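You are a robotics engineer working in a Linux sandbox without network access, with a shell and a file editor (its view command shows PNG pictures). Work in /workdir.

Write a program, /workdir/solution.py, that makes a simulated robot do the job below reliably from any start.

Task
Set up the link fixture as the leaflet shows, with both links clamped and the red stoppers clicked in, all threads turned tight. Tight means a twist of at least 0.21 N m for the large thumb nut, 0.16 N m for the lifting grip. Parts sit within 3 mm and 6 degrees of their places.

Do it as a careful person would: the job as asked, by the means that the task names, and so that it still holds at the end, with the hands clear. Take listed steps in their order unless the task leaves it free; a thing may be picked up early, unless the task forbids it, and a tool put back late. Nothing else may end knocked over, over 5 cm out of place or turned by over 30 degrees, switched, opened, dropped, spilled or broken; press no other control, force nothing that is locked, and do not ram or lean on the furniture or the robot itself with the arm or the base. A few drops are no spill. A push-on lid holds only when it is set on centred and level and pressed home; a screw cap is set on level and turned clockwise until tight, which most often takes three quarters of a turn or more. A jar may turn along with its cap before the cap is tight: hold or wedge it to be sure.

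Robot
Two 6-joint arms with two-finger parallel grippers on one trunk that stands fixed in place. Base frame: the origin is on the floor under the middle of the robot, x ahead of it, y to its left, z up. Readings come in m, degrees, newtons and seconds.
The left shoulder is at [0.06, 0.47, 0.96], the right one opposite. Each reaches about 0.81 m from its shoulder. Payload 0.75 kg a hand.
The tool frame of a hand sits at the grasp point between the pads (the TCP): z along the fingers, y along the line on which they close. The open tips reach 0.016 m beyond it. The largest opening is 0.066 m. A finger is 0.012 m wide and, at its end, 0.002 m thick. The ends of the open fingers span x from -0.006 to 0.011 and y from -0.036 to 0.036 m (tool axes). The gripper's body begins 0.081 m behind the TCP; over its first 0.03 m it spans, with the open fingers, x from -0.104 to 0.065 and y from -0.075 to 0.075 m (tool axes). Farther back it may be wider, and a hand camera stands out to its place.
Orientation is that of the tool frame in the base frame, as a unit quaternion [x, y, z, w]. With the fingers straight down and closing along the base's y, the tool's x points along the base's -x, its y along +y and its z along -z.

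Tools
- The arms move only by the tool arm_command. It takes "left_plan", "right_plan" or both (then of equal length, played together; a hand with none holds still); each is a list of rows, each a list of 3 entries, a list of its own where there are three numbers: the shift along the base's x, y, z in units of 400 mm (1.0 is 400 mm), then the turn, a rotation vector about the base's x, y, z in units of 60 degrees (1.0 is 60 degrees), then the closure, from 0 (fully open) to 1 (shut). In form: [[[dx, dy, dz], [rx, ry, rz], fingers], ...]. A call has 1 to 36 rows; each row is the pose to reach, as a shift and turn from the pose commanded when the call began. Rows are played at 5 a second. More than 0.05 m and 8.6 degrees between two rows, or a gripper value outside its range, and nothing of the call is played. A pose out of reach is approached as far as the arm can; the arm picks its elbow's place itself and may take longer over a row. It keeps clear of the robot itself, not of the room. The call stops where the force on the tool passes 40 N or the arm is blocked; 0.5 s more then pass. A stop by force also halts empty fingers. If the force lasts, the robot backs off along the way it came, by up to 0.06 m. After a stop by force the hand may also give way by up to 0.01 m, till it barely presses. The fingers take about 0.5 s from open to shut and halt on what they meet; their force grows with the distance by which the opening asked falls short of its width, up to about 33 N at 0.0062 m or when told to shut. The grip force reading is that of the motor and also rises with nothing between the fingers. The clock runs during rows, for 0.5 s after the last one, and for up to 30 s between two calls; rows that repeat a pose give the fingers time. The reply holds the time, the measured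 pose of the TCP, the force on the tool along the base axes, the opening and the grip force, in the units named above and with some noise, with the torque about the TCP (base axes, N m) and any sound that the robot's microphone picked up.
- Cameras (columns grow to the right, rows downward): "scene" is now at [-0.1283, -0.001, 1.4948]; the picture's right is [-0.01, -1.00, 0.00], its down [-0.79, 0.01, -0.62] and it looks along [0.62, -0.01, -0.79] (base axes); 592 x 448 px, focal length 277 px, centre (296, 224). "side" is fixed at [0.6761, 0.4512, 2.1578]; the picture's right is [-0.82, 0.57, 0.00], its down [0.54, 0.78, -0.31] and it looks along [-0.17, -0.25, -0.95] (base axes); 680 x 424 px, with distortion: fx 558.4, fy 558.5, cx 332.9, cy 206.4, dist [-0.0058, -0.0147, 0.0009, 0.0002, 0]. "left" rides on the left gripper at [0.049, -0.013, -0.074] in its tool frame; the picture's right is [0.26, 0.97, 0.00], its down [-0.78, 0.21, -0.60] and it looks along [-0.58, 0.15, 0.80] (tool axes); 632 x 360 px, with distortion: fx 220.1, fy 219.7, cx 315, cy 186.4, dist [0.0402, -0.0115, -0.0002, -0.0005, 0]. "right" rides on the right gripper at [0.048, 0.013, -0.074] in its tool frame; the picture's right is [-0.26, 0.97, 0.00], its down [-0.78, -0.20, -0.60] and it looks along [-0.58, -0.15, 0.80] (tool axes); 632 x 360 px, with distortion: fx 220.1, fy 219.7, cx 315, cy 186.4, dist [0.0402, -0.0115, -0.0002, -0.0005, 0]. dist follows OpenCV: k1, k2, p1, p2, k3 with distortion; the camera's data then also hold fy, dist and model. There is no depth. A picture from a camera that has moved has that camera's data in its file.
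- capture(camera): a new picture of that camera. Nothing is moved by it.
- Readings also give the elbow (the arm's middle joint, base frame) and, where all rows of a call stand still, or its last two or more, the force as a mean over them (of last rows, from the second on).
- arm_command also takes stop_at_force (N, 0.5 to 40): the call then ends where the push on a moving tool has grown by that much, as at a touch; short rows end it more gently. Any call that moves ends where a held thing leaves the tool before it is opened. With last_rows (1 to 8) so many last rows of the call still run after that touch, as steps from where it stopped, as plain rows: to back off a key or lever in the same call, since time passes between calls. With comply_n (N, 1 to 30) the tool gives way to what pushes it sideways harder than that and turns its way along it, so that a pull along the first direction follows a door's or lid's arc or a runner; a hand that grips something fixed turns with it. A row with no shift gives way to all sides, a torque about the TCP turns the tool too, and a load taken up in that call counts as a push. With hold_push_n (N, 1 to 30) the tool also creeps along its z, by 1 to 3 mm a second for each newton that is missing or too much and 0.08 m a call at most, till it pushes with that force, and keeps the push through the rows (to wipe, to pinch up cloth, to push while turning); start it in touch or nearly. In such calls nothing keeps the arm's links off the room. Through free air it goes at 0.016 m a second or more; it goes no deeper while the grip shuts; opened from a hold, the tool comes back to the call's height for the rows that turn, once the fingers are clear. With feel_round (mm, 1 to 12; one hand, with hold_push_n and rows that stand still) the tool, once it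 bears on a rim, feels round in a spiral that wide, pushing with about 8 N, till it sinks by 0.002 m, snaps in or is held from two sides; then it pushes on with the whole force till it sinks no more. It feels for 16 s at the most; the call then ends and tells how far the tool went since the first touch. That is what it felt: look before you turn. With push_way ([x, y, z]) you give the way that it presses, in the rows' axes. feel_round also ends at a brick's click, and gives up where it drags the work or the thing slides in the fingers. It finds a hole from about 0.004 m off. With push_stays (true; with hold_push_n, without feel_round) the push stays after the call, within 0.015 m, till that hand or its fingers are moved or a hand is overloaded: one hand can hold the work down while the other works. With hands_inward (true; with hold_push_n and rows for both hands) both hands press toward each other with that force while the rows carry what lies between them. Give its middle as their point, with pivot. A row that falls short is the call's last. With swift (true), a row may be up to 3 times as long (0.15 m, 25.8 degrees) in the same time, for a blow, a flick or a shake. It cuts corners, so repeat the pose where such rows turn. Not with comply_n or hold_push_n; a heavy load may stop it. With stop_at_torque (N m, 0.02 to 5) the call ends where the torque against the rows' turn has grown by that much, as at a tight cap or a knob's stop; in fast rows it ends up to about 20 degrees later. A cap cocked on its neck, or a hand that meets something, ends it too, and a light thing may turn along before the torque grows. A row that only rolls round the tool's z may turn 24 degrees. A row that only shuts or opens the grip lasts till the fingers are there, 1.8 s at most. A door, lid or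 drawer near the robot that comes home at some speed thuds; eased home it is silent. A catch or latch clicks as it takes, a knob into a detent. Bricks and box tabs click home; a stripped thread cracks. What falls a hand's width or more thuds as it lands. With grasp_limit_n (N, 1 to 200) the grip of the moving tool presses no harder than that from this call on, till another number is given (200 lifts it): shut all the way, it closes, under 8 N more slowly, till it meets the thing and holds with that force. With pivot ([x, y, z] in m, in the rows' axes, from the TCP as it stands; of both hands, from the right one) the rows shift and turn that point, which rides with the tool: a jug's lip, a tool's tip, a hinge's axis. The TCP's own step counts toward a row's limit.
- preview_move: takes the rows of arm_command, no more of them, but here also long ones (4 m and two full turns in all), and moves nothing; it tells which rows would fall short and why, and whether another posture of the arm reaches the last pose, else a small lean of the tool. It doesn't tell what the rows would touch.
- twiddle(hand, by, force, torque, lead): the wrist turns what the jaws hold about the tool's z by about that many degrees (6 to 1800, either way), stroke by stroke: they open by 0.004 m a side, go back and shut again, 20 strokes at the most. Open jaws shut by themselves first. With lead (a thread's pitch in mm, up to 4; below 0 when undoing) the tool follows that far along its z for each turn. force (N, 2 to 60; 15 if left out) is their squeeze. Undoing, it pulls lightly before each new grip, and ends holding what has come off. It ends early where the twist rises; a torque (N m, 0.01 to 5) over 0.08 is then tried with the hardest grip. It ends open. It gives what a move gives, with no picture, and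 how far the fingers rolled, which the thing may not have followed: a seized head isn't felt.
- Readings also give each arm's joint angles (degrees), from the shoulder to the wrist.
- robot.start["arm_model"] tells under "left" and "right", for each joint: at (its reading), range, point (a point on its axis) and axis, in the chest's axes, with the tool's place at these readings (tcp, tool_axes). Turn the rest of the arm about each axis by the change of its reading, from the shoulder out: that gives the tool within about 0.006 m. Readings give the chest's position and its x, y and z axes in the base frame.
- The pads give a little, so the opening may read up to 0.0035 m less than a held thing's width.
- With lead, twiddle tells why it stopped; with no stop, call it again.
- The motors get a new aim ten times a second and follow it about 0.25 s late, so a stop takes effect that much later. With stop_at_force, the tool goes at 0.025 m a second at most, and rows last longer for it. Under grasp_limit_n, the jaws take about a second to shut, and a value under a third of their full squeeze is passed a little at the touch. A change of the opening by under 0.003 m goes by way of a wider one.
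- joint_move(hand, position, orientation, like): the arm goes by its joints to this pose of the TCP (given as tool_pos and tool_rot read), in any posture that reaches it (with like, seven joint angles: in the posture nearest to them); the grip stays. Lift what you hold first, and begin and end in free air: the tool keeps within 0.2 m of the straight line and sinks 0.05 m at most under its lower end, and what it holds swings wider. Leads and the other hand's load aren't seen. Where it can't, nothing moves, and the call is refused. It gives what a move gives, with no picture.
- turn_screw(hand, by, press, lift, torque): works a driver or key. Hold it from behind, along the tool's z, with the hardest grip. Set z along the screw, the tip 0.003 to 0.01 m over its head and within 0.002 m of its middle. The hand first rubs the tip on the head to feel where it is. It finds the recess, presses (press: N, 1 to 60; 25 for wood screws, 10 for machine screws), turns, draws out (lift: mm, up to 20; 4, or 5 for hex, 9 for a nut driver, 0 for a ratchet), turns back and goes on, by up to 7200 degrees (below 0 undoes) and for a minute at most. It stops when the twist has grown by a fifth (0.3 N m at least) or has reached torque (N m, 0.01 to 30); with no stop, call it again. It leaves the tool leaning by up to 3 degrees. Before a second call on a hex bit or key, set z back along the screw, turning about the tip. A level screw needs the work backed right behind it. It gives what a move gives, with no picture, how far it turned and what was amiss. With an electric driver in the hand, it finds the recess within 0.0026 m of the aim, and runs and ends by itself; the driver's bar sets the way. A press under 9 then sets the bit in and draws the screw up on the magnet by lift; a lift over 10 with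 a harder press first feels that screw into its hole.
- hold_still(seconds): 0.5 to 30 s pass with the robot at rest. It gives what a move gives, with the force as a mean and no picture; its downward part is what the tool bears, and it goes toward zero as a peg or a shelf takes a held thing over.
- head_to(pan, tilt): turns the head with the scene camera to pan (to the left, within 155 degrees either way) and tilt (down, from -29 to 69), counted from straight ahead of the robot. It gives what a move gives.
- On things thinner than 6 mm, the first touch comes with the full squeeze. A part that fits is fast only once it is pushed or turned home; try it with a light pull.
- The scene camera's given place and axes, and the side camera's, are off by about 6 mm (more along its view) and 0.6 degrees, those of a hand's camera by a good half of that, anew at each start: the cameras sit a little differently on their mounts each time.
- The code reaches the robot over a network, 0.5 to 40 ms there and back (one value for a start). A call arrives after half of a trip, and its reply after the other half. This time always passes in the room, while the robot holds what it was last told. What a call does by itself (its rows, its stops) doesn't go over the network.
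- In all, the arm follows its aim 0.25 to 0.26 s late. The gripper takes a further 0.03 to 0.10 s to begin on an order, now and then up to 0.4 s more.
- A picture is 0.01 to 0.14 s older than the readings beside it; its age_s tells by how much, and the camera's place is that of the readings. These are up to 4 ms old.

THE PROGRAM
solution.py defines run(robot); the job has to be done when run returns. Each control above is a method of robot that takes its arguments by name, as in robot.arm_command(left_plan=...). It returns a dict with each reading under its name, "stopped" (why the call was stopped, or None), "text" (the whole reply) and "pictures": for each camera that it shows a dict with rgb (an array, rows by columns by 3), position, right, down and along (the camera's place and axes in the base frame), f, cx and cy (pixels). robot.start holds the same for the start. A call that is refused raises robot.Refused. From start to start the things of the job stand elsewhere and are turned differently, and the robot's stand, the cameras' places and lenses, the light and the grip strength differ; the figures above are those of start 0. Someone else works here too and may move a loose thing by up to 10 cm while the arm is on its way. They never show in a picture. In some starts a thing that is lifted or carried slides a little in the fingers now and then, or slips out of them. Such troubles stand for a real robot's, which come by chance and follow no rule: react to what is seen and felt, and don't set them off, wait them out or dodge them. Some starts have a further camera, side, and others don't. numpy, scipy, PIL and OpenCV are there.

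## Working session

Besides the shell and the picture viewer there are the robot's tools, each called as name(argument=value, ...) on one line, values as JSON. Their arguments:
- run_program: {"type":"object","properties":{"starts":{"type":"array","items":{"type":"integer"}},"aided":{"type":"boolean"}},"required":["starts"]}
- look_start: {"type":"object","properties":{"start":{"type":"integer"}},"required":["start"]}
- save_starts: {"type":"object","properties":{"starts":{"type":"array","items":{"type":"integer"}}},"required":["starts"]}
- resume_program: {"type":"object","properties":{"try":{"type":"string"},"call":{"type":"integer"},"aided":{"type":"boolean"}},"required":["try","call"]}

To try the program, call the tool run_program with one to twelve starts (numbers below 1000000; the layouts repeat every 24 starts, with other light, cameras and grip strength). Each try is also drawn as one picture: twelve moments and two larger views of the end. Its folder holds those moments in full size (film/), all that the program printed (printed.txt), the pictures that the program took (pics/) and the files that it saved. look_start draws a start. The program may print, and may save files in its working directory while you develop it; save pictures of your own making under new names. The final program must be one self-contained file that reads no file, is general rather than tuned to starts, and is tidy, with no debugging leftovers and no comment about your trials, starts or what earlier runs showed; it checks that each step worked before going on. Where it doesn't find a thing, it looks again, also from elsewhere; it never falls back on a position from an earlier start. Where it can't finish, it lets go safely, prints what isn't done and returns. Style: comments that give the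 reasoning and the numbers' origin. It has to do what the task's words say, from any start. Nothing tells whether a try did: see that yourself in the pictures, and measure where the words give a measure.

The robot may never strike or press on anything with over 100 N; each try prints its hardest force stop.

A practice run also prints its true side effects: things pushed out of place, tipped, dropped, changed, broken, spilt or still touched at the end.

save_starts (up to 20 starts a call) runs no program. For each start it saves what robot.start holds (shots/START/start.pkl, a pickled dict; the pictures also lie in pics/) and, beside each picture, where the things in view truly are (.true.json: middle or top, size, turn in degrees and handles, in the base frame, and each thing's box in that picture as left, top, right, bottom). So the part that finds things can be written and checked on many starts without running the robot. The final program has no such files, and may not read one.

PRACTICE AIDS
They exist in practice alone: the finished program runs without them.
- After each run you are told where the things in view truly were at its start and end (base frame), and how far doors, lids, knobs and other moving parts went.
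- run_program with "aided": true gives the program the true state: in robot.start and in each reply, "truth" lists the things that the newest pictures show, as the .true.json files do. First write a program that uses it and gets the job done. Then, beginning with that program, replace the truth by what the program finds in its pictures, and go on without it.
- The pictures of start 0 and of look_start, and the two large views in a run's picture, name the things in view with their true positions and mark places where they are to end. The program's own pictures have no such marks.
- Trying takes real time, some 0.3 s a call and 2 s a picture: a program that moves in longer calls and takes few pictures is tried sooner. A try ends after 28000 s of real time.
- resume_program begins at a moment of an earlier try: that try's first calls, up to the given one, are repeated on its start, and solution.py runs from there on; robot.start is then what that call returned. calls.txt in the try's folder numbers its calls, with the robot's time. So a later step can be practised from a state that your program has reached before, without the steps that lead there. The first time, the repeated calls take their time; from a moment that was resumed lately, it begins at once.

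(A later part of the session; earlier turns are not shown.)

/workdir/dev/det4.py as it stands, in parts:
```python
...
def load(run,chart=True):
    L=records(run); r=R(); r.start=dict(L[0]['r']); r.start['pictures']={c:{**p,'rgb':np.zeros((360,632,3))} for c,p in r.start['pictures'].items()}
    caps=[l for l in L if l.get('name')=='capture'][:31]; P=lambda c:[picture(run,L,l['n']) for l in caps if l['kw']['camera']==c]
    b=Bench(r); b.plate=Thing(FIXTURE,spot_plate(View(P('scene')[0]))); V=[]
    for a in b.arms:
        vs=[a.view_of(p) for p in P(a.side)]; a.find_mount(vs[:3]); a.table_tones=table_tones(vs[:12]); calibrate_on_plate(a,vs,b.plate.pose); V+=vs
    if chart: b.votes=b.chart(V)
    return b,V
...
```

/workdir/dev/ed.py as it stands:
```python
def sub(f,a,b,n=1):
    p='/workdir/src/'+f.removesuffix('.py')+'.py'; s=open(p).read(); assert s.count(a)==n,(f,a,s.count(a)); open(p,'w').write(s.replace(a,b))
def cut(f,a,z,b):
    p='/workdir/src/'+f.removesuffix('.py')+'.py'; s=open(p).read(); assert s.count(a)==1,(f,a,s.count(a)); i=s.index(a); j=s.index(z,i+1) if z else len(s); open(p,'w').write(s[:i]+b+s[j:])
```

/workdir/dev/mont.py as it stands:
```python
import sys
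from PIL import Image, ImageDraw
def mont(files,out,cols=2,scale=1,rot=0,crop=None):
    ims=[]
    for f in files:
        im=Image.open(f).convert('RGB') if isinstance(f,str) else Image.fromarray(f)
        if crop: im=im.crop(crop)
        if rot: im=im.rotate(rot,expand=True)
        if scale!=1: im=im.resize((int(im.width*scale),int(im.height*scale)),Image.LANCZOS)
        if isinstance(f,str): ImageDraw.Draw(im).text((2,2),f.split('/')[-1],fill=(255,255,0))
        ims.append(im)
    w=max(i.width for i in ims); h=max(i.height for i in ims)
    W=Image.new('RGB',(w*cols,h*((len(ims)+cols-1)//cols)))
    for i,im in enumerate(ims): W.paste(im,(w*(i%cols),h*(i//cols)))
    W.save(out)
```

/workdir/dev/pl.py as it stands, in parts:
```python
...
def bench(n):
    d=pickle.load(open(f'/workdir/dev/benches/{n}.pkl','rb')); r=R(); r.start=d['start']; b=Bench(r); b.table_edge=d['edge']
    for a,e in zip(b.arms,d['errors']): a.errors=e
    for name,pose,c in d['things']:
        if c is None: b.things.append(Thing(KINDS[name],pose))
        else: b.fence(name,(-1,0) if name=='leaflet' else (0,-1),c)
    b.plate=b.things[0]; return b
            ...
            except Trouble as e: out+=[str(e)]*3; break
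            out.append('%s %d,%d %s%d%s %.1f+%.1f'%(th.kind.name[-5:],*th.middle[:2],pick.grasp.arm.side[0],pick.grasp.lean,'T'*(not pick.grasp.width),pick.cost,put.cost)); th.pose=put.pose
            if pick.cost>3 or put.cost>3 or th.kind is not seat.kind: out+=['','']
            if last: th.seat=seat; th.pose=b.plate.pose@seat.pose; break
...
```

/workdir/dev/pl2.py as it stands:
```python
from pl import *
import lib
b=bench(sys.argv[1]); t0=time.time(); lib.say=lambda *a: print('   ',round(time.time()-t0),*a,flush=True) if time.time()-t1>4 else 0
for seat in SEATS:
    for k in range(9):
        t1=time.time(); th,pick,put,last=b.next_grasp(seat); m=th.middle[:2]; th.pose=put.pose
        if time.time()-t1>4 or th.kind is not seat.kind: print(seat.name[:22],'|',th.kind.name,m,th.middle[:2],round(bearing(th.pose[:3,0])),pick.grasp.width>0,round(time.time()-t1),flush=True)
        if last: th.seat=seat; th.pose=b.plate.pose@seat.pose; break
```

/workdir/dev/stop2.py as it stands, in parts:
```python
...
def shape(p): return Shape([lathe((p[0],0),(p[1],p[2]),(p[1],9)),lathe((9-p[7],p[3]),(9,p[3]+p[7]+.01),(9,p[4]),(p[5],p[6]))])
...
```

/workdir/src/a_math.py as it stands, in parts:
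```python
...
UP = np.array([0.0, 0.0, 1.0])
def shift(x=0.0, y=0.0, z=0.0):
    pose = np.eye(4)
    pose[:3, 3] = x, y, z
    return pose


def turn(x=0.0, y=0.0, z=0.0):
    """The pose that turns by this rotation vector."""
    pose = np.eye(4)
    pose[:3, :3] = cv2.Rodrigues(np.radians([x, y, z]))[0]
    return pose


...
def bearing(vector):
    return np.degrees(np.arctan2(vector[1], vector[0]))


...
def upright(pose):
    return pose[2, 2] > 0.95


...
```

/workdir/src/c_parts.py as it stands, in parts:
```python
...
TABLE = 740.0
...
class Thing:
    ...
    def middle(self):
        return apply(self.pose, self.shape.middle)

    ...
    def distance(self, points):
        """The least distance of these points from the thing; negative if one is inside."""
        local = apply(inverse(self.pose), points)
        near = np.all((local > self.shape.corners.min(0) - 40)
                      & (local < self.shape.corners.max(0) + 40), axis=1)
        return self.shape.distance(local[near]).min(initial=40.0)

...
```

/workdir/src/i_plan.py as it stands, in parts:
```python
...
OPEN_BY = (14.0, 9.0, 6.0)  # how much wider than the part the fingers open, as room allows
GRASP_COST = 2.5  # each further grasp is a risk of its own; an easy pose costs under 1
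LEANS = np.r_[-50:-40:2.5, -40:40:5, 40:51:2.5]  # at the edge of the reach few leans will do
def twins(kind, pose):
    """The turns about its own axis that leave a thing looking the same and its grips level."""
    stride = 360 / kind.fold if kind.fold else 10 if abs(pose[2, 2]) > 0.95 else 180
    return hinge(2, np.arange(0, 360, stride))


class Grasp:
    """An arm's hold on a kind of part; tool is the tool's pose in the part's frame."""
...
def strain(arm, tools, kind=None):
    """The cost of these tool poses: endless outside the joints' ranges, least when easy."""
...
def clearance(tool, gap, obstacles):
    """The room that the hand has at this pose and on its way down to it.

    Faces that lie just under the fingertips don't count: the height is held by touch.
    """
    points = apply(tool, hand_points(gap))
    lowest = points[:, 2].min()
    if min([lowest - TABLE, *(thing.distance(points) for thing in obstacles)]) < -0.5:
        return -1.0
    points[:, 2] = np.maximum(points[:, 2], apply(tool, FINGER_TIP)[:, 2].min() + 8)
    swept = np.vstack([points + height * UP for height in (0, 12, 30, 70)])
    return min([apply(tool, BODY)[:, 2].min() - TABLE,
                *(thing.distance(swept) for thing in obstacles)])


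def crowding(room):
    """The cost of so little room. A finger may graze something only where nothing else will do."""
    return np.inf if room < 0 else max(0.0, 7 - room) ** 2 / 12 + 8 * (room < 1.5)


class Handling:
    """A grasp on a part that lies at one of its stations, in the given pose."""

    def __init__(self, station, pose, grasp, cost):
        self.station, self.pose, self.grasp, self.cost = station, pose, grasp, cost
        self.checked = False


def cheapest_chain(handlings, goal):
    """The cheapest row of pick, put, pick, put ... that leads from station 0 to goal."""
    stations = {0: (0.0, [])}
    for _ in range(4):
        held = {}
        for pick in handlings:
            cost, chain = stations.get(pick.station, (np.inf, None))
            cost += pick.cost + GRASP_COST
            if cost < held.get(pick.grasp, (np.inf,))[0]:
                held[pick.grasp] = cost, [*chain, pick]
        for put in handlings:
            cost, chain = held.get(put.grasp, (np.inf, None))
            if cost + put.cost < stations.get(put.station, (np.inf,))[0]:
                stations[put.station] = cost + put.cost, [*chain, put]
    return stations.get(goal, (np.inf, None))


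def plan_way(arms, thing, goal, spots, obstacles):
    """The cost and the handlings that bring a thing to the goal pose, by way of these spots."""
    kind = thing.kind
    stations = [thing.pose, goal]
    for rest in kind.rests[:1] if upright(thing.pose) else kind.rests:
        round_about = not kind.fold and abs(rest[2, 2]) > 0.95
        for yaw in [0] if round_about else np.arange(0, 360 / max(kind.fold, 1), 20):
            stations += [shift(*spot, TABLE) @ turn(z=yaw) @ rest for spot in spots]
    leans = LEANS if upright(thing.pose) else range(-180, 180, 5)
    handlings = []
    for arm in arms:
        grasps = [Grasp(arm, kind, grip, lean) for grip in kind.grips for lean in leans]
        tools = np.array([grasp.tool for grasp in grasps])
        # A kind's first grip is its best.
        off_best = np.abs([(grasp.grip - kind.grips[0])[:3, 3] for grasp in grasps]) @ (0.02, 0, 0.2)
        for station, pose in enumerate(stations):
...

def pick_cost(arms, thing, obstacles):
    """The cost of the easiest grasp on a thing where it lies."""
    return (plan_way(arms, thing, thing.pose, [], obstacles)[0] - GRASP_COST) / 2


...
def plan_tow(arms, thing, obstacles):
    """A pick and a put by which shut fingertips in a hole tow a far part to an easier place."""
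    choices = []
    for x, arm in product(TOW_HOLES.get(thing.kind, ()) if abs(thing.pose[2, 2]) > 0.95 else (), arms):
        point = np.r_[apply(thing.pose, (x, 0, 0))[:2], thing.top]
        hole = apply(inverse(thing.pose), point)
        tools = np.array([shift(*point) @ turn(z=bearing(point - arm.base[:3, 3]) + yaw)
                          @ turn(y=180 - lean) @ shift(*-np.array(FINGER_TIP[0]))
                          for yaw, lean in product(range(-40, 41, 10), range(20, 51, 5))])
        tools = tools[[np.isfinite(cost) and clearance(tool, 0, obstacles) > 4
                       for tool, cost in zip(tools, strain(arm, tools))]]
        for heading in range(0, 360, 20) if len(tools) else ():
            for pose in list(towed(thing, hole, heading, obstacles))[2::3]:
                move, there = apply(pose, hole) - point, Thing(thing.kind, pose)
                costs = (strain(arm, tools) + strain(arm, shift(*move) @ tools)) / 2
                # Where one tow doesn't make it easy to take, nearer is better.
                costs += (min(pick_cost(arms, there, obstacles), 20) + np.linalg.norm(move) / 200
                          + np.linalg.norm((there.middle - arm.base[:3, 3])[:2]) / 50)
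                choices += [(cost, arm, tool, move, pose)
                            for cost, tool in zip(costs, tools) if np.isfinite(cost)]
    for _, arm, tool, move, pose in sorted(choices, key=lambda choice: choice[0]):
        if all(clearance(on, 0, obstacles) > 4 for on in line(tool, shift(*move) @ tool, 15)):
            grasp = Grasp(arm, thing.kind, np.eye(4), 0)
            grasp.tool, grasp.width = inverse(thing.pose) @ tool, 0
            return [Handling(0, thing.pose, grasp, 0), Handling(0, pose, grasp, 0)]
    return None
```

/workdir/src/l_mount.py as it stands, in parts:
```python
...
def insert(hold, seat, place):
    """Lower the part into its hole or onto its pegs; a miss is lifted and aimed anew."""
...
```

```bash
cd /workdir; cp -r src /tmp/src_bak5; cat > /tmp/e1.py <<'EOF'
import sys; sys.path.insert(0,'/workdir/dev')
from ed import *
cut('i_plan','class Handling:','def pick_cost','''class Handling:
    """A grasp on a part that lies in the given pose."""

    def __init__(self, pose, grasp):
        self.pose, self.grasp = pose, grasp


def cheapest_chain(stations, grasps, costs):
    """The cheapest row of pick, put, pick, put ... from station 0 to 1, and its cost.

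    The three arrays describe one handling per entry. A put shares its grasp with the pick
    before it, and a pick its station with the put before it.
    """
    links = [grasps, stations] * 3 + [grasps]
    totals = [np.where(stations == 0, costs, np.inf)]
    for link in links:
        least = np.full(link.max() + 1, np.inf)
        np.minimum.at(least, link, totals[-1])
        totals.append(least[link] + costs + GRASP_COST * (link is grasps))
    ends = np.where(stations == 1, totals[1::2], np.inf)
    regrasps, last = np.unravel_index(ends.argmin(), ends.shape)
    chain = [last]
    for step in range(2 * regrasps, -1, -1):
        linked = links[step] == links[step][chain[0]]
        chain.insert(0, np.where(linked, totals[step], np.inf).argmin())
    return ends.min(), chain


def plan_way(arms, thing, goal, spots, obstacles):
    """The cost and the handlings that bring a thing to the goal pose, by way of these spots."""
    kind = thing.kind
    stations = [thing.pose, goal]
    for rest in kind.rests[:1] if upright(thing.pose) else kind.rests:
        round_about = not kind.fold and abs(rest[2, 2]) > 0.95
        for yaw in [0] if round_about else np.arange(0, 360 / max(kind.fold, 1), 20):
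            stations += [shift(*spot, TABLE) @ turn(z=yaw) @ rest for spot in spots]
    variants = [pose @ twins(kind, pose) for pose in stations]
    poses = np.concatenate(variants)
    station_of = np.repeat(range(len(stations)), [len(variant) for variant in variants])
    leans = LEANS if upright(thing.pose) else range(-180, 180, 5)
    grasps, table = [], []
    for arm, grip in product(arms, kind.grips):
        grasps += [Grasp(arm, kind, grip, lean) for lean in leans]
        tools = np.array([grasp.tool for grasp in grasps[-len(leans):]])
        off_best = np.abs(grip - kind.grips[0])[:3, 3] @ (0.02, 0, 0.2)  # the first grip is best
        table.append(strain(arm, poses[:, None] @ tools, kind) + off_best)
    table = np.hstack(table)
    rows, columns = np.nonzero(np.isfinite(table))
    costs, checked = table[rows, columns], {}
    # Room is slow to reckon, so only the handlings of the best chain so far are checked.
    while len(costs):
        cost, chain = cheapest_chain(station_of[rows], columns, costs)
        if cost == np.inf:
            break
        if all(k in checked for k in chain):
            return cost, [checked[k] for k in chain]
        for k in set(chain) - set(checked):
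            pose, grasp = poses[rows[k]], grasps[columns[k]]
            costs[k] += crowding(clearance(pose @ grasp.tool, grasp.width + OPEN_BY[-1], obstacles))
            checked[k] = Handling(pose, grasp)
            checked[k].cost = costs[k]  #DBG
    return np.inf, None


''')
sub('i_plan','[Handling(0, thing.pose, grasp, 0), Handling(0, pose, grasp, 0)]','[Handling(thing.pose, grasp), Handling(pose, grasp)]')
sub('i_plan','''    lowest = points[:, 2].min()
    if min([lowest - TABLE, *(thing.distance(points) for thing in obstacles)]) < -0.5:
''','''    low, high = points.min(0), points.max(0)
    obstacles = [thing for thing in obstacles if np.linalg.norm(
        thing.middle - np.clip(thing.middle, low, high + 70 * UP)) < thing.shape.radius + 10]
    if min([low[2] - TABLE, *(thing.distance(points) for thing in obstacles)]) < -0.5:
''')
EOF
python /tmp/e1.py; cd dev; sed -i 's/pick.cost,put.cost/getattr(pick,"cost",0),getattr(put,"cost",0)/; s/if pick.cost>3 or put.cost>3/if getattr(pick,"cost",9)>3 or getattr(put,"cost",0)>3/' pl.py; cat lib.py | head -20; export OMP_NUM_THREADS=1; (timeout 280 python pl.py 8 12 13 1 > /tmp/p1.txt &  timeout 280 python -m cProfile -s cumtime pl.py 16 > /tmp/p2.txt; wait); cat /tmp/p1.txt; head -40 /tmp/p2.txt | cut -c1-600
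```

```text
import glob,pickle,json,sys,time
for _f in sorted(glob.glob('/workdir/src/[a-y]_*.py')): exec(compile(open(_f).read(),_f,'exec'),globals())
np.set_printoptions(precision=2,suppress=True,linewidth=200)
def overlay(view,items,scale=2,crop=None,rot=True,blockers=()):
    im=view.rgb.clip(0,255).astype(np.uint8)
    im=(255*(im/255.)**0.7).astype(np.uint8)
    im=cv2.resize(im,None,fx=scale,fy=scale,interpolation=cv2.INTER_CUBIC)
    cols=[(255,0,255),(0,255,255),(255,0,0),(0,255,0),(255,255,0)]
    for i,(s,T) in enumerate(items):
        t=Trace(view,s,T,blockers)
        for p in t.pixels: cv2.circle(im,tuple(np.round(((p+0.5)*scale-0.5)*16).astype(int)),10,cols[i%5],-1,cv2.LINE_AA,4)
    if crop is not None:
        x0,y0,x1,y1=(np.array(crop).astype(int)*scale).astype(int); M=np.float32([[1,0,-x0],[0,1,-y0]]); im=cv2.warpAffine(im,M,(int(x1-x0),int(y1-y0)))
    return np.ascontiguousarray(im[::-1,::-1]) if rot else im
from mont import mont
say=snap=lambda *a:None
8 [550. 210.] -1: opper 412,263 l140 3.9+2.2 > opper 380,-150 r50 3.5+2.0 > opper 350,80 l15 0.0+0.0; (30s)
12 [561.  74.] 0:  post 527,483 l50 3.5+1.9; strap 752,-272 r0T 0.0+0.0 > strap 614,-247 r25 0.2+0.4 > strap 400,90 l25 0.7+0.3; (21s)
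13 [572.  35.] 0: link 775,345 l0T 0.0+0.0 > link 678,450 l20 0.5+0.5; strap 734,-249 r0T 0.0+0.0 > strap 623,-321 r15 0.0+0.2 > strap 420,0 l30 0.4+0.6; (22s)
1 [548.  14.] 0: strap 681,-223 r0T 0.0+0.0 > strap 566,-320 r40 1.7+1.8; strap 747,-403 r0T 0.0+0.0 > strap 597,-403 r10 0.5+0.2 > strap 390,-80 l30 0.4+0.7; (23s)
16 [492.  83.] 0: strap 631,68 l0T 0.0+0.0 > strap 610,187 l0T 0.0+0.0 > block 334,-279 r10 0.3+0.1 > block 310,0 l15 0.0+0.1; (275s)
         116533265 function calls (116502895 primitive calls) in 275.975 seconds

   Ordered by: cumulative time

   ncalls  tottime  percall  cumtime  percall filename:lineno(function)
    539/1    0.004    0.000  275.976  275.976 {built-in method builtins.exec}
        1    0.002    0.002  275.976  275.976 pl.py:1(<module>)
       28    0.001    0.000  274.841    9.816 j_bench.py:316(next_grasp)
       34    0.001    0.000  272.661    8.019 j_bench.py:285(first_step)
   186/79    0.089    0.000  272.560    3.450 j_bench.py:263(plan)
      107    0.598    0.006  205.816    1.924 i_plan.py:159(plan_tow)
     5305    3.740    0.001  151.230    0.029 i_plan.py:98(plan_way)
     4988    0.496    0.000  104.936    0.021 i_plan.py:134(pick_cost)
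   742569   15.597    0.000  103.136    0.000 c_parts.py:130(distance)
69969/56442    0.180    0.000   90.889    0.002 {built-in method builtins.min}
    73178    4.639    0.000   81.281    0.001 i_plan.py:27(strain)
    14955    2.328    0.000   79.415    0.005 i_plan.py:48(clearance)
   219534    9.471    0.000   72.234    0.000 f_arm.py:81(joints_to)
   758625   30.549    0.000   63.216    0.000 b_shape.py:62(distance)
       81    0.000    0.000   63.108    0.779 j_bench.py:290(<genexpr>)
  8718681   58.475    0.000   58.475    0.000 {method 'reduce' of 'numpy.ufunc' objects}
  1579757    9.489    0.000   49.761    0.000 i_plan.py:21(__init__)
   146356    1.815    0.000   49.140    0.000 f_arm.py:215(reach_to)
   219536   23.949    0.000   46.984    0.000 e_kin.py:38(joints_for)
    50895    0.046    0.000   45.215    0.001 i_plan.py:62(<genexpr>)
    22770    0.326    0.000   37.964    0.002 i_plan.py:139(towed)
    27099    0.044    0.000   35.641    0.001 i_plan.py:143(room)
   656668    0.287    0.000   35.296    0.000 i_plan.py:145(<genexpr>)
  2528609    0.909    0.000   35.004    0.000 {method 'max' of 'numpy.ndarray' objects}
  2528972    0.551    0.000   34.096    0.000 _methods.py:41(_amax)
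    85511    0.049    0.000   23.006    0.000 i_plan.py:57(<genexpr>)
  2190488    4.729    0.000   21.219    0.000 a_math.py:22(turn)
  3155994   16.959    0.000   17.556    0.000 a_math.py:36(apply)
   539766   10.604    0.000   17.189    0.000 e_kin.py:12(hinge)
      326    0.182    0.001   16.404    0.050 j_bench.py:247(free_spots)
    16056    0.075    0.000   15.661    0.001 c_parts.py:137(gaps)
  2778357    9.589    0.000   14.764    0.000 a_math.py:29(inverse)
  7817874   10.613    0.000   14.639    0.000 _twodim_base_impl.py:176(eye)
   742899    0.498    0.000   13.742    0.000 fromnumeric.py:2589(all)
```

```bash
cd /workdir/dev; export OMP_NUM_THREADS=1; (timeout 400 python pl.py 0 2 3 4 5 6 7 9 10 > /tmp/p1.txt 2>&1 &  timeout 400 python pl.py 11 14 15 17 18 19 20 22 23 > /tmp/p2.txt 2>&1; wait); cat /tmp/p1.txt /tmp/p2.txt | cut -c1-500
```

```text
0 [550.   9.] 0: link 729,348 l0T 0.0+0.0 > link 607,414 l20 0.3+0.5; (17s)
2 [496.  69.] 0: strap 606,-153 r0T 0.0+0.0 > strap 464,-132 r10 0.3+0.2 > strap 340,20 l15 0.1+0.1; (18s)
3 [550.  81.] 0: (11s)
4 [498.  17.] 0: strap 718,-286 r0T 0.0+0.0 > strap 577,-337 r10 0.5+0.1 > strap 350,-60 l20 0.2+0.2; (16s)
5 [550.  10.] 0: (8s)
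6 [561.  25.] 0: g pin 565,209 l100 0.3+0.2 > g pin 370,10 r50 3.8+1.7; l pin 685,105 l45 1.2+1.8 > block 440,-272 r15 0.0+0.0 > block 430,-90 l35 0.8+0.6; (20s)
7 [548. 118.] 0: strap 720,-285 r0T 0.0+0.0 > strap 607,-357 r10 0.0+0.5 > strap 390,-110 l35 0.6+1.0; strap 620,-62 r0T 0.0+0.0 > strap 605,-88 r40 1.2+1.4 > strap 390,80 l15 0.4+0.1; (24s)
9 [555.  24.] 0: opper 662,-50 r45 7.2+2.4 > opper 420,150 l15 0.0+0.0; strap 616,-201 r0T 0.0+0.0 > strap 475,-252 r15 0.4+0.1 > strap 400,20 l30 0.7+0.7; (29s)
10 [557.  27.] 0: (7s)
11 [546. 126.] -1: strap 646,-316 r0T 0.0+0.0 > strap 505,-367 r10 0.7+0.2 > strap 390,0 l15 0.1+0.1; (21s)
14 [565.  24.] 0: g pin 696,75 l47 4.1+1.9; (12s)
15 [503.  86.] 0: (7s)
17 [567.  19.] 0: strap 587,-249 r35 3.2+2.2; strap 668,-220 r0T 0.0+0.0 > strap 576,-297 r15 0.8+0.1 > strap 410,30 l30 0.7+0.5; (13s)
18 [489.  33.] 0: strap 718,-284 r0T 0.0+0.0 > strap 603,-380 r15 0.5+0.3 > strap 340,30 l20 0.4+0.2; (14s)
19 [477.  18.] 0: link 657,264 l0T 0.0+0.0 > link 601,396 l20 0.6+0.5; 
```

```bash
cd /workdir/dev; export OMP_NUM_THREADS=1; cat > /tmp/l19.py <<'EOF'
import sys; sys.path.insert(0,'/workdir/dev')
from pl import *
b=bench(19)
for t in b.things: print(t.kind.name,t.middle.round(),round(bearing(t.pose[:3,0])),round(t.pose[2,2],1))
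EOF
python /tmp/l19.py; (timeout 100 python pl2.py 19 > /tmp/p1.txt 2>&1 &  timeout 100 python pl.py 20 22 23 > /tmp/p2.txt 2>&1; wait); cat /tmp/p1.txt /tmp/p2.txt | cut -c1-400; cat top.py
```

```text
plate [477.  18. 783.] 0 1.0
leaflet [802. -22. 870.] 0 1.0
wall [600. 748. 750.] 0 1.0
link [294. 175. 749.] 147 1.0
rack [496. 303. 749.] 0 1.0
link [657. 264. 748.] 74 1.0
washer [ 325. -136.  758.] 104 1.0
washer [311. -81. 758.] 104 1.0
washer stand [ 318. -108.  743.] 104 1.0
thumb nut [ 454. -230.  749.] 5 1.0
strap [ 549. -207.  747.] 105 1.0
datum ball pin [485. 460. 766.] 0 1.0
heel post [375. 319. 766.] -1 1.0
thumb nut [302.  43. 748.] 0 1.0
setting block [ 538. -322.  753.] 110 1.0
lifting grip [ 458. -439.  765.] 2 1.0
red stopper [321. 291. 749.] -1 1.0
red stopper [398. 212. 750.] 1 1.0
locating pin [418. 420. 759.] 1 1.0
locating pin [641. 184. 759.] -1 1.0
heel post [334. 346. 766.] 2 1.0
locating pin [599. -76. 759.] 2 1.0
strap [ 288. -233.  745.] 105 -1.0
locating pin [610. 134. 759.] 1 1.0
20 [543.   9.] 0:  post 692,264 l120 0.4+0.9 >  post 400,190 l50 3.4+1.8; block 390,-159 r50 3.6+1.8 > block 390,110 l35 1.1+0.7; l pin 704,125 l50 3.5+1.8 > l pin 400,-140 r20 0.0+0.3; (21s)
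22 [551.  31.] 0: (6s)
23 [559.  15.] 0: (7s)
from pl import *
def draw(b,spots=(),s=0.42):
    im=np.full((int(700*s),int(1400*s),3),40,np.uint8); P=lambda p:np.int32(np.c_[(760-np.array(p)[:,1])*s,(900-np.array(p)[:,0])*s])
    cv2.fillConvexPoly(im,P(b.table_edge[:,0]),(60,100,60)); C=[(0,200,0),(220,220,220),(10,10,10),(220,190,0),(230,0,0),(40,60,200)]
    for t in b.things:
        for p in t.shape.pieces: cv2.fillConvexPoly(im,cv2.convexHull(P(apply(t.pose,p))),C[t.kind.colour] if t.kind in PARTS+[FIXTURE] else (140,140,140))
    for p in spots: cv2.circle(im,tuple(map(int,P([p])[0])),4,(255,0,255),1)
    return im
if __name__=='__main__':
    ims=[]
    for n in sys.argv[1:]:
        b=bench(n)
        for t in b.loose:
            pass
        ims.append(draw(b,b.free_spots([t for t in b.loose if t.kind is STRAP][0])))
    mont(ims,'/workdir/pics/a.png',cols=2)
```

```bash
cd /workdir; ls shots | tr '\n' ' '; ls shots/19 shots/19/pics; python - <<'EOF'
import json,glob
for n in range(24):
    seen={}
    for f in glob.glob(f'/workdir/shots/{n}/**/*.true.json',recursive=True):
        d=json.load(open(f))
        d=d if isinstance(d,list) else d.get('things',d)
        for t in d:
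            if 'strap' in str(t.get('name')): seen[t['name']]={k:v for k,v in t.items() if k not in('name','box')}
    if n in (19,1): print(n,seen)
    else: print(n,[(list(v.keys())[3:],v.get('size')) for v in seen.values()])
EOF
```

```text
0 1 10 11 12 13 14 15 16 17 18 19 2 20 21 22 23 3 4 5 6 7 8 9 shots/19:
pics
start.pkl

shots/19/pics:
000_left.json
000_left.png
000_left.true.json
000_right.json
000_right.png
000_right.true.json
000_scene.json
000_scene.png
000_scene.true.json
000_side.json
000_side.png
000_side.true.json
0 [(['tilt', 'foot_top_z'], [0.024, 0.102, 0.012])]
1 {'fixture strap': {'centre': [0.751, -0.399, 0.746], 'size': [0.024, 0.102, 0.012], 'yaw': -166.0, 'tilt': 0, 'foot_top_z': [0.74, 0.752]}}
2 [(['tilt', 'foot_top_z'], [0.024, 0.102, 0.012])]
3 [(['tilt', 'foot_top_z'], [0.024, 0.102, 0.012])]
4 [(['tilt', 'foot_top_z'], [0.024, 0.102, 0.012])]
5 [(['tilt', 'foot_top_z'], [0.024, 0.102, 0.012])]
6 [(['tilt', 'foot_top_z'], [0.024, 0.102, 0.012])]
7 [(['tilt', 'foot_top_z'], [0.024, 0.102, 0.012])]
8 [(['tilt', 'foot_top_z'], [0.024, 0.102, 0.012])]
9 [(['tilt', 'foot_top_z'], [0.024, 0.102, 0.012])]
10 [(['tilt', 'foot_top_z'], [0.024, 0.102, 0.012])]
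11 [(['tilt', 'foot_top_z'], [0.024, 0.102, 0.012])]
12 [(['tilt', 'foot_top_z'], [0.024, 0.102, 0.012])]
13 [(['tilt', 'foot_top_z'], [0.024, 0.102, 0.012])]
14 [(['tilt', 'foot_top_z'], [0.024, 0.102, 0.012])]
15 [(['tilt', 'foot_top_z'], [0.024, 0.102, 0.012])]
16 [(['tilt', 'foot_top_z'], [0.024, 0.102, 0.012])]
17 [(['tilt', 'foot_top_z'], [0.024, 0.102, 0.012])]
18 [(['tilt', 'foot_top_z'], [0.024, 0.102, 0.012])]
19 {'fixture strap': {'centre': [0.574, -0.205, 0.746], 'size': [0.024, 0.102, 0.012], 'yaw': 15.0, 'tilt': 0, 'foot_top_z': [0.74, 0.752]}}
20 [(['tilt', 'foot_top_z'], [0.024, 0.102, 0.012])]
21 [(['tilt', 'foot_top_z'], [0.024, 0.102, 0.012])]
22 [(['tilt', 'foot_top_z'], [0.024, 0.102, 0.012])]
23 [(['tilt', 'foot_top_z'], [0.024, 0.102, 0.012])]
```

```bash
cd /workdir/src; cat d_fit.py g_plate.py h_find.py; cat ../dev/ck.py
```

```text
# ----------------------------------------------------------------------------
# Pictures, and fitting a shape's edges to them.
# ----------------------------------------------------------------------------

def sample(image, pixels):
    """Bilinear lookup at an array of (column, row) pairs that has two leading axes."""
    return cv2.remap(image, pixels.astype(np.float32), None, cv2.INTER_LINEAR,
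                     borderMode=cv2.BORDER_CONSTANT)


def on_level(camera, rays, z):
    """Where these rays of a camera meet the level z (far off if they don't)."""
    rays = rays @ camera[:3, :3].T
    return camera[:3, 3] + rays * (z - camera[2, 3]) / np.minimum(rays[:, 2:], -1e-3)


class View:
    """A picture with its lens, the camera's pose and the things that block its sight."""

    def __init__(self, picture):
        self.rgb = np.uint8(picture["rgb"])
        self.size = np.array(self.rgb.shape[1::-1])
        self.focal = np.array([picture["f"], picture.get("fy", picture["f"])])
        self.centre = np.array([picture["cx"], picture["cy"]])
        self.dist = np.array(picture.get("dist", np.zeros(5)), float)
        axes = np.array([picture["right"], picture["down"], picture["along"]]).T
        self.pose = shift(*np.array(picture["position"]) * 1000)
        self.pose[:3, :3] = Rotation.from_matrix(axes).as_matrix()
        self.blockers = []
        # Scharr's kernel gives 32 times the slope; as integers many views fit in little memory.
        self.slopes = [np.int16(cv2.Scharr(self.blurred(0.6), cv2.CV_32F, *way).round())
                       for way in ((1, 0), (0, 1))]
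        # The slope that counts as half an edge: grain, plus a share of the brightness.
        self.faint = 1.5 + 0.035 * self.blurred(4).mean(2)

    def blurred(self, sigma):
        return cv2.GaussianBlur(np.float32(self.rgb), (0, 0), sigma)

    @property
    def tones(self):
        """Brightness, then red and blue against green: shade changes the first alone."""
        red, green, blue = np.moveaxis(np.log(self.blurred(0.8) + 4), -1, 0)
        return np.dstack([green, red - green, blue - green])

    def project(self, points):
        local = apply(inverse(self.pose), points)
        depth = np.maximum(local[..., 2], 1.0)
        x, y = local[..., 0] / depth, local[..., 1] / depth
        k1, k2, p1, p2 = self.dist[:4]
        # The polynomial only holds up to the picture's corners.
        r2 = np.minimum(x * x + y * y, 3.2)
        gain = 1 + k1 * r2 + k2 * r2 * r2 + 2 * p1 * y.clip(-2, 2) + 2 * p2 * x.clip(-2, 2)
        return np.stack([x * gain + p2 * r2, y * gain + p1 * r2], -1) * self.focal + self.centre

    def rays(self, pixels):
        """The lines of sight through these pixels, in the camera's axes."""
        flat = ((np.asarray(pixels, float) - self.centre) / self.focal).reshape(-1, 1, 2)
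        flat = cv2.undistortPoints(flat, np.eye(3), self.dist).reshape(-1, 2)
        return np.c_[flat, np.ones(len(flat))]

    def covered(self, things, grow=0):
        """The mask of the pixels that these (shape, pose) pairs cover."""
        mask = np.zeros(self.rgb.shape[:2], np.uint8)
        for shape, pose in things:
            for piece in shape.pieces:
                corners = self.project(apply(pose, piece)).clip(-2e4, 2e4)
                cv2.fillConvexPoly(mask, cv2.convexHull(np.int32(corners * 16)), 1, shift=4)
        return cv2.dilate(mask, np.ones((2 * grow + 1,) * 2)) > 0

    def shows(self, points, blockers=(), margin=1.0):
        pixels = self.project(points)
        seen = np.all((pixels > 3) & (pixels < self.size - 4), axis=1)
        for shape, pose in [*self.blockers, *blockers]:
            back = inverse(pose)
            seen[seen] = ~shape.hides(apply(back, points[seen]), apply(back, self.pose[:3, 3]),
                                      margin)
        return seen

    def slope_across(self, pixels, normals):
        """The colour slope across each edge point's normal, and along its edge."""
        dx, dy = (sample(slope, pixels) / 32 for slope in self.slopes)
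        nx, ny = normals[:, :1, None], normals[:, 1:, None]
        return (np.linalg.norm(dx * nx + dy * ny, axis=-1),
                np.linalg.norm(dy * nx - dx * ny, axis=-1))


class Trace:
    """The edges of a shape in a given pose, as a view should show them."""

    def __init__(self, view, shape, pose, blockers=()):
        seen, outline = shape.edges_seen(apply(inverse(pose), view.pose[:3, 3]))
        free = view.shows(apply(pose, shape.points[seen]), blockers)
        self.share = free.mean() if len(free) else 0.0
        self.view, self.numbers, self.outline = view, seen[free], outline[free]
        self.local = shape.points[self.numbers]
        self.pixels = view.project(apply(pose, self.local))

        def drawn(directions):
            moved = apply(pose, self.local + 0.01 * directions[self.numbers])
            return (view.project(moved) - self.pixels) * 100

        along = drawn(shape.tangents)
        normals = unit(along)[:, ::-1] * (1, -1)
        outward = np.sum(normals * drawn(shape.outward), axis=1) > 0
        self.normals = np.where(outward[:, None], normals, -normals)
        # Blur ties neighbouring pixels together: 3 px of edge make one measurement.
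        length = np.linalg.norm(along, axis=1) * shape.lengths[self.numbers]
        self.weights = np.minimum(length / 3, 1)

    def strength(self, offsets):
        """How clear an edge lies at these pixel offsets from each point (0 to 1); its slope."""
        across, along = self.view.slope_across(self.pixels[:, None] + offsets, self.normals)
        clear = np.maximum(across - along, 0) ** 2
        return clear / (clear + sample(self.view.faint, self.pixels[:, None]) ** 2), across

    def nearest_edges(self, reach):
        """For each point, how far along its normal the likeliest edge lies, and how clear."""
        steps = np.arange(-np.ceil(4 * reach) - 1, np.ceil(4 * reach) + 2) / 2
        clear, slope = self.strength(steps[None, :, None] * self.normals[:, None])
        before, here, after = slope[:, :-2], slope[:, 1:-1], slope[:, 2:]
        clear = clear[:, 1:-1] * ((here >= before) & (here > after))
        liking = clear * np.sqrt(here) * np.exp(-0.5 * (steps[1:-1] / reach) ** 2)
        best = np.arange(len(clear)), liking.argmax(1)
        bend = np.maximum(2 * here[best] - before[best] - after[best], 1e-6)
        fine = np.clip(0.25 * (after[best] - before[best]) / bend, -0.25, 0.25)
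        return steps[1:-1][best[1]] + fine, clear[best]


class Fit:
    """The pose of a shape that best explains the edges in some views.

    The pose may differ from guess by about sigma: three shifts and three turns in the
    axes of frame. Results: pose; match, the share of the visible edges that were found;
    seen, how many measurements that makes; information, the inverse covariance that the
    pictures alone give to those six numbers.
    """

    EDGE_NOISE = 0.5  # px; the scatter of edges round a true pose, with room for their bias

    def __init__(self, shape, views, guess, frame, sigma, blockers=(), start=None,
                 reaches=(3, 2, 1.4, 1, 0.8, 0.8)):
        prior = np.diag(1 / np.square(np.asarray(sigma, float)))
        within = inverse(frame) @ guess
        self.step = np.zeros(6)
        if start is not None:
            self.step = step_of(inverse(frame) @ start @ inverse(within))
        self.pose = frame @ motion(self.step) @ within
        self.match = self.seen = self.share = 0.0
        self.information = np.zeros((6, 6))
        for reach in reaches:
            traces = [Trace(view, shape, self.pose, blockers) for view in views]
            self.traces = [trace for trace in traces if len(trace.local) >= 5]
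            if not self.traces:
                self.match = self.seen = 0.0
                return
            nudged = [frame @ motion(self.step + 0.01 * way) @ within for way in np.eye(6)]
            rates = np.vstack([self.rates(trace, nudged) for trace in self.traces])
            gaps, clear = np.hstack([trace.nearest_edges(reach) for trace in self.traces])
            weights = np.hstack([trace.weights for trace in self.traces])
            left = gaps
            for _ in range(4):
                trust = weights * clear / (1 + (left / reach) ** 2) ** 2
                self.information = rates.T * trust @ rates / self.EDGE_NOISE ** 2
                pull = rates.T * trust @ gaps / self.EDGE_NOISE ** 2
                change = np.linalg.solve(self.information + prior, pull - prior @ self.step)
                left = gaps - rates @ change
            self.step = self.step + change
            self.pose = frame @ motion(self.step) @ within
            self.seen = np.sum(weights * clear * np.exp(-0.5 * (left / 0.8) ** 2))
            self.match = self.seen / weights.sum()
            self.share = max(trace.share for trace in self.traces)

    @staticmethod
    def rates(trace, nudged):
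        moved = trace.view.project(np.array([apply(pose, trace.local) for pose in nudged]))
        return np.sum((moved - trace.pixels) * trace.normals, axis=2).T * 100


# ----------------------------------------------------------------------------
# Finding the plate. It is the yardstick against which both arms are calibrated.
# ----------------------------------------------------------------------------

def pixel_grid(view, stride):
    return np.mgrid[:view.size[0]:stride, :view.size[1]:stride].reshape(2, -1).T


def table_tones(views):
    """The table's tones in one camera: most of what lies round the table's middle is table."""
    tones = []
    for view in views:
        pixels = pixel_grid(view, 6)
        x, y, _ = on_level(view.pose, view.rays(pixels), TABLE).T
        column, row = pixels[(np.abs(x - 530) < 170) & (np.abs(y) < 520)].T
        tones.append(view.tones[row, column][~view.covered(view.blockers, 3)[row, column]])
    return np.median(np.vstack(tones), axis=0)


def spot_plate(view):
    """The plate's rough pose from the largest blue patch on the table, or None."""
    _, red, blue = np.moveaxis(view.tones, -1, 0)
    count, labels = cv2.connectedComponents(np.uint8((blue - red > 0.3) & (blue > -0.05)))
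    best, best_miss = None, 0.3
    for label in 1 + np.argsort(-np.bincount(labels.ravel(), minlength=count)[1:])[:6]:
        pixels = np.argwhere(labels == label)[:, ::-1]
        points = on_level(view.pose, view.rays(pixels), PLATE_TOP - PLATE_SIZE[2] / 2)
        centre, sides, angle = cv2.minAreaRect(np.float32(points[:, :2]))
        miss = np.abs(np.log((np.sort(sides) + 1) / PLATE_SIZE[:2])).max()
        if miss < best_miss:
            yaw = wrap(angle + 90 * (sides[0] > sides[1]), 180)
            best, best_miss = shift(*centre, PLATE_TOP) @ turn(z=yaw), miss
    return best


def align_by_colour(arm, views, plate):
    """A first calibration, good to a few pixels: blue must fall on the plate, green beside it."""
    clues = []
    for view in views:
        pixels = pixel_grid(view, 4)
        colours, fingers = (image[pixels[:, 1], pixels[:, 0]] for image in
                            (colour_classes(view), view.covered(view.blockers, 3)))
        rays = view.rays(pixels)
        near = np.linalg.norm(on_level(view.pose, rays, TABLE) - plate[:3, 3], axis=1) < 260
        used = np.isin(colours, (BLUE, GREEN)) & near & ~fingers
        clues.append((view.joints, rays[used], np.where(colours[used] == BLUE, 1, -1)))
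    free = [3, 4, 5, 8, 9, 13]  # the wrist's zeros, and the plate's place as this arm sees it

    def misfit(values):
        arm.errors[free] = values
        misses = []
        for joints, rays, signs in clues:
            camera = inverse(plate) @ arm.true_pose(joints) @ arm.mount
            points = on_level(camera, rays, -PLATE_SIZE[2] / 2)[:, :2]
            outside = np.max(np.abs(points) - np.array(PLATE_SIZE[:2]) / 2, axis=1) - 5
            misses.append(np.maximum(signs * outside, 0))
        return np.concatenate([*misses, values / arm.ERROR_SIZES[free]])

    arm.errors[free] = least_squares(misfit, arm.errors[free], loss="cauchy", f_scale=8,
                                     x_scale=arm.ERROR_SIZES[free], ftol=1e-3, max_nfev=30).x


def calibrate_on_plate(arm, views, plate):
    """Calibrate the arm from its views of the plate; tells how many of them showed it."""
    align_by_colour(arm, views, plate)
    for reaches in ((7, 5, 4, 3, 2, 1.4, 1, 0.8), (2, 1.4, 1, 0.8)):
        arm.sightings = []
        for view in views:
            arm.aim_view(view)
            fit = Fit(PLATE, [view], plate, view.pose, (4, 4, 4, 1, 1, 1), reaches=reaches)
            if fit.match > 0.45 and fit.share > 0.45:
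                arm.sightings.append((view.joints, plate @ inverse(fit.pose) @ view.tool))
        if arm.sightings:
            arm.calibrate()
    for view in views:
        arm.aim_view(view)
    return len(arm.sightings)


# ----------------------------------------------------------------------------
# Finding the loose things. Many views vote on the colour of each cell of the
# space over the table; templates propose things there, and edge fits judge them.
# ----------------------------------------------------------------------------

CELL = 3.0
LAYER = 5.0  # the cells' height; eleven layers hold the tallest part


def colour_classes(view):
    """Each pixel's material, from its tones against the table's in the same camera."""
    light, red, blue = np.moveaxis(view.tones - view.arm.table_tones, -1, 0)
    grey = red > 0.085  # the table is short of red by 0.17
    yellow = (blue < -0.72) | ((blue < -0.18) & (red > 0.03))
    return np.select([red > 0.55, yellow, blue - red > 0.3, light < np.where(grey, -0.45, -1.15), grey],
                     [RED, YELLOW, BLUE, DARK, PALE], GREEN)


def steepness(view, points):
    """How much a view counts at these points: near and steep ones count most."""
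    rays = view.pose[:3, 3] - points
    return (100 * rays[..., 2] / np.sum(rays * rays, axis=-1)) ** 2


class Votes:
    """shares[layer, i, j, colour]: how many of the views see that colour in that cell."""

    def __init__(self, views, low, high, floor, layers=11):
        self.low, self.floor = np.array(low, float), floor
        self.places = np.moveaxis(np.mgrid[low[0]:high[0]:CELL, low[1]:high[1]:CELL], 0, -1)
        sums = np.zeros((layers, *self.places.shape[:2], len(COLOURS)), np.float32)
        for view in views:
            free = ~view.covered(view.blockers, 3)
            image = np.float32(np.eye(len(COLOURS))[colour_classes(view)] * free[..., None])
            for layer, total in enumerate(sums):
                points = np.insert(self.places, 2, floor + layer * LAYER, axis=-1)
                total += sample(image, view.project(points)) * steepness(view, points)[..., None]
        self.shares = sums / (sums.sum(-1, keepdims=True) + 1e-3)

    def proposals(self, kind, rest, allowed):
        """The allowed cells where a thing may rest like this, as (score, pose) pairs."""
        places, layers, weights = template(kind, rest)
        shares = self.shares[..., kind.colour]
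        hub = np.argmin(np.linalg.norm(places, axis=1))
        cells = np.argwhere(allowed & (shares[layers[hub]] > 0.25))
        if kind is RACK:
            cells = cells[np.all(cells % 2 == 0, axis=1)]
        upright = abs(rest[2, 2]) > 0.99
        yaws = [0] if upright and not kind.fold else np.arange(0, 360 / max(kind.fold, 1), 10)
        scores = np.zeros((len(yaws), len(cells)))
        for score, yaw in zip(scores, yaws):
            steps = np.int32(np.round(places @ turn(z=yaw)[:2, :2].T / CELL))
            i, j = np.moveaxis((cells[:, None] + steps).clip(0, np.array(self.places.shape[:2]) - 1),
                               -1, 0)
            score[:] = shares[layers, i, j] @ weights
        found = []
        for _ in range(kind.count + 5):  # other things of its colour may score as well
            if scores.max(initial=0) < 0.25:
                break
            yaw, cell = np.unravel_index(scores.argmax(), scores.shape)
            place = self.places[tuple(cells[cell])]
            # Which way it lies shows better in the edges, so other ways are proposed too.
            for flip in yaws[::3] if kind in STUBBY else {0, yaws[len(yaws) // 2]}:
                pose = shift(*place, self.floor) @ turn(z=yaws[yaw] + flip) @ rest
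                found.append((scores.max(), pose))
            scores[:, np.linalg.norm(cells - cells[cell], axis=1) * CELL < kind.shape.radius] = 0
        return found


def template(kind, rest):
    """Cells on a thing's top, where its colour should be, and round it, where it shouldn't."""
    stride = max(2.0, kind.shape.radius / 12)
    steps = np.arange(-18, 19) * stride
    places = np.stack(np.meshgrid(steps, steps), -1).reshape(-1, 2)
    tops = []
    for planes in kind.shape.planes:
        planes = planes @ inverse(rest)
        rise = planes[:, 2] + 1e-9
        cut = -(places @ planes[:, :2].T + planes[:, 3]) / rise
        top, bottom = cut[:, rise > 0].min(1), cut[:, rise < 0].max(1)
        tops.append(np.where(top > bottom, top, 0))
    top = np.max(tops, axis=0)
    inside = np.flatnonzero(top > 0)
    distances = np.linalg.norm(places[:, None] - places[inside], axis=-1)
    nearest = inside[distances.argmin(1)]
    around = np.flatnonzero((distances.min(1) > 5) & (distances.min(1) <= 5 + stride))
    used = np.r_[inside, around]
    weights = np.r_[np.full(len(inside), 1 / len(inside)), np.full(len(around), -1 / len(around))]
    return places[used], np.int32(np.round(top[nearest[used]] / LAYER)).clip(0, 10), weights


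def best_views(views, thing, blockers):
    """The nearest and steepest views of a thing; what is as thin as a stud may be in the way."""
    showing = [view for view in views if view.shows(thing.middle[None], blockers, -4)[0]]
    return sorted(showing, key=lambda view: -steepness(view, thing.middle))[:4]


def fit_resting(thing, views, blockers):
    """Fit a thing that lies still: it may be a little elsewhere, but hardly higher or tilted."""
    nearest = min([np.linalg.norm(view.pose[:3, 3] - thing.middle) for view in views], default=300)
    first = max(3, 700 / nearest)  # 3 mm, in pixels
    return Fit(thing.shape, views, thing.pose, shift(*thing.middle), (4, 4, 1, 0.4, 0.4, 8),
               blockers, reaches=(first, 0.7 * first, 2, 1.4, 1, 0.8))


def find_things(views, floors, wanted, known, guesses=(), refuted=()):
    """The things of the wanted kinds (one entry for each) that these views show.

    floors: the votes over each level that a thing may lie on, with the cells that it has.
    guesses: things in holes, on pegs or on other things, where no template finds them.
    refuted: things that a closer look didn't bear out; after two such, a place is given up.
    A thing that is there has half of its edges found or more; chance finds up to a fifth.
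    """
    blockers = [(thing.shape, thing.pose) for thing in known]
    offers = [(0.55, 0.38, guess) for guess in guesses if guess.kind in wanted]
    for kind, (votes, allowed) in product(dict.fromkeys(wanted), floors):
        offers += [(score + 0.1 * (rest is kind.rests[0]), 0.25, Thing(kind, pose))
                   for rest in kind.rests for score, pose in votes.proposals(kind, rest, allowed)]
    judged = []
    for score, least_match, thing in offers:
        fit = fit_resting(thing, best_views(views, thing, blockers), blockers)
        thing.pose = fit.pose
        doubts = sum(other.kind is thing.kind and overlap(thing, other) for other in refuted)
        if fit.match > least_match and doubts < 2:
            judged.append((score + fit.match - 0.01 * fit.step[2] ** 2, thing))
    wanted, found = list(wanted), []
    for merit, thing in sorted(judged, key=lambda entry: -entry[0]):
        rivals = [other for other in known if thing not in guesses or other.kind is thing.kind]
        if merit > 0.75 and thing.kind in wanted and not any(
                overlap(thing, other) for other in rivals + found):
            wanted.remove(thing.kind)
            found.append(thing)
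            thing.merit = merit, max([m for m, t in judged if t is not thing and overlap(t, thing)], default=0)  #DBG
    return found


def overlap(thing, other):
    """Whether two things would share space, or one would hover over the other."""
    if np.linalg.norm((thing.middle - other.middle)[:2]) < 12 and other.kind in PARTS:
        return True
    return any(a.distance(apply(b.pose, [b.shape.middle, *b.shape.points[::5]])) < -2.5
               for a, b in ((thing, other), (other, thing)))


from sn import *
import lib,io
def load_ck(run,n):
    named={**{'k'+k.name:k for k in PARTS+[FIXTURE,RACK,STAND]},**{'h'+k.name:k.shape for k in PARTS+[FIXTURE,RACK,STAND]},**{'s'+s.name:s for s in SEATS}}
    class U(pickle.Unpickler):
        def persistent_load(s,k): return None if k=='robot' else named[k]
        def find_class(s,m,n): return getattr(lib,n) if m=='soldev' else super().find_class(m,n)
    return U(open(f'/workdir/runs/{run}/ck_{n}.pkl','rb')).load()
def cks(run): return sorted(int(f.split('_')[-1][:-4]) for f in glob.glob(f'/workdir/runs/{run}/ck_*.pkl'))
def views_in(run,L,bench,n0,n1):
    out=[]
    for l in L:
        if l.get('name')=='capture' and n0<=l['n']<=n1 and l['kw']['camera']!='scene':
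            arm=bench.arms[l['kw']['camera']=='right']; prev=[m for m in L if 'name' in m and m['n']<l['n'] and arm.side+'_finger_gap' in m['r']][-1]
            arm.gap=prev['r'][arm.side+'_finger_gap']*1000; out.append(arm.view_of(picture(run,L,l['n'])))
    return out
```

```bash
cd /workdir; python - <<'EOF'
import json,glob
for n in range(24):
    seen={}
    for f in glob.glob(f'/workdir/shots/{n}/pics/*.true.json'):
        d=json.load(open(f))
        d=d if isinstance(d,list) else d.get('things',d)
        for t in d:
            if 'centre' in t: seen[(t['name'],tuple(t['centre']))]=t
    if n==19:
        for k,t in seen.items(): print('   ',k,t.get('yaw'),t.get('tilt'))
    print(n,[(k[0],t['tilt']) for k,t in seen.items() if t.get('tilt',0)>3 and 'leaf' not in k[0]])
EOF
cat dev/det4.py dev/mk.py; ls runs/019_start19; cd dev; python - <<'EOF'
from pl import *
for n in range(24):
    if n!=21: print(n,[(t.kind.name,round(t.pose[2,2],1)) for t in bench(n).things if t.pose[2,2]<0.95],[k.name for k in bench(n).missing],end='; ')
EOF
```

```text
0 []
1 []
2 []
3 []
4 []
5 []
6 [('locating pin', 90)]
7 []
8 [('chip stopper', 180)]
9 []
10 []
11 []
12 [('heel post', 90)]
13 []
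14 []
15 []
16 []
17 []
18 []
    ('locating pin', (0.443, 0.422, 0.758)) 5.0 0
    ('locating pin', (0.665, 0.186, 0.758)) 117.0 0
    ('locating pin', (0.623, -0.074, 0.758)) -46.0 0
    ('locating pin', (0.634, 0.136, 0.758)) 166.0 0
    ('heel post', (0.399, 0.321, 0.766)) 28.0 0
    ('heel post', (0.358, 0.349, 0.766)) 81.0 0
    ('datum ball pin', (0.509, 0.462, 0.765)) -14.0 0
    ('setting block', (0.563, -0.32, 0.752)) -70.0 0
    ('milled link', (0.318, 0.177, 0.748)) 147.0 0
    ('fixture strap', (0.313, -0.231, 0.746)) -164.0 0
    ('thick washer', (0.335, -0.079, 0.758)) -76.0 0
    ('milled link', (0.681, 0.266, 0.748)) -106.0 0
    ('fixture strap', (0.574, -0.205, 0.746)) 15.0 0
    ('thick washer', (0.348, -0.133, 0.758)) -76.0 0
    ('chip stopper', (0.422, 0.214, 0.749)) -92.0 0
    ('chip stopper', (0.345, 0.294, 0.749)) -21.0 0
19 []
20 [('heel post', 90)]
21 []
22 []
23 []
from sn import *
class R: pass
def load(run,chart=True):
    L=records(run); r=R(); r.start=dict(L[0]['r']); r.start['pictures']={c:{**p,'rgb':np.zeros((360,632,3))} for c,p in r.start['pictures'].items()}
    caps=[l for l in L if l.get('name')=='capture'][:31]; P=lambda c:[picture(run,L,l['n']) for l in caps if l['kw']['camera']==c]
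    b=Bench(r); b.plate=Thing(FIXTURE,spot_plate(View(P('scene')[0]))); V=[]
    for a in b.arms:
        vs=[a.view_of(p) for p in P(a.side)]; a.find_mount(vs[:3]); a.table_tones=table_tones(vs[:12]); calibrate_on_plate(a,vs,b.plate.pose); V+=vs
    if chart: b.votes=b.chart(V)
    return b,V
if __name__=='__main__':
  for run in sys.argv[1:]:
    t=time.time(); b,V=load(run); print(run,[k.name for k in b.missing],round(time.time()-t,1),' | '.join('%s %d %d t%d %.2f/%.2f'%(th.kind.name[-6:],*th.middle[:2],angle_between(th.pose[:3,2],UP),*th.merit) for th in b.things if hasattr(th,'merit') and (th.merit[0]<1.0 or th.merit[0]-th.merit[1]<0.1 or not upright(th.pose))))
    if b.missing: b.inspect=lambda p:print('  inspect',p,end=''); t=time.time(); b.inspect_strangers(b.votes); print(' %.1f'%(time.time()-t))
# cache surveyed benches: mk.py name...
import sys,pickle
import det3,det4
from lib import *
for a in sys.argv[1:]:
    b,V=(det4.load(a) if '_' in a else det3.load(int(a)))
    d=dict(errors=[x.errors for x in b.arms],edge=b.table_edge,things=[(t.kind.name,t.pose,t.shape.corners if t.kind.name in('leaflet','wall') else None) for t in b.things],start=b.robot.start)
    pickle.dump(d,open('/workdir/dev/benches/%s.pkl'%a.split('start')[-1],'wb')); print(a,[k.name for k in b.missing],end='; ',flush=True)
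log.pkl
pics
printed.txt
say.txt
solution.py
0 [] []; 1 [] []; 2 [] []; 3 [] []; 4 [] []; 5 [] []; 6 [('locating pin', np.float64(-0.0))] []; 7 [] []; 8 [('red stopper', np.float64(-1.0))] []; 9 [] []; 10 [] []; 11 [] []; 12 [('heel post', np.float64(0.0))] []; 13 [] []; 14 [] []; 15 [] []; 16 [] []; 17 [] []; 18 [] []; 19 [('strap', np.float64(-1.0))] ['lifting grip']; 20 [('setting block', np.float64(-0.0)), ('heel post', np.float64(0.0))] []; 22 [] []; 23 [] []; 
```

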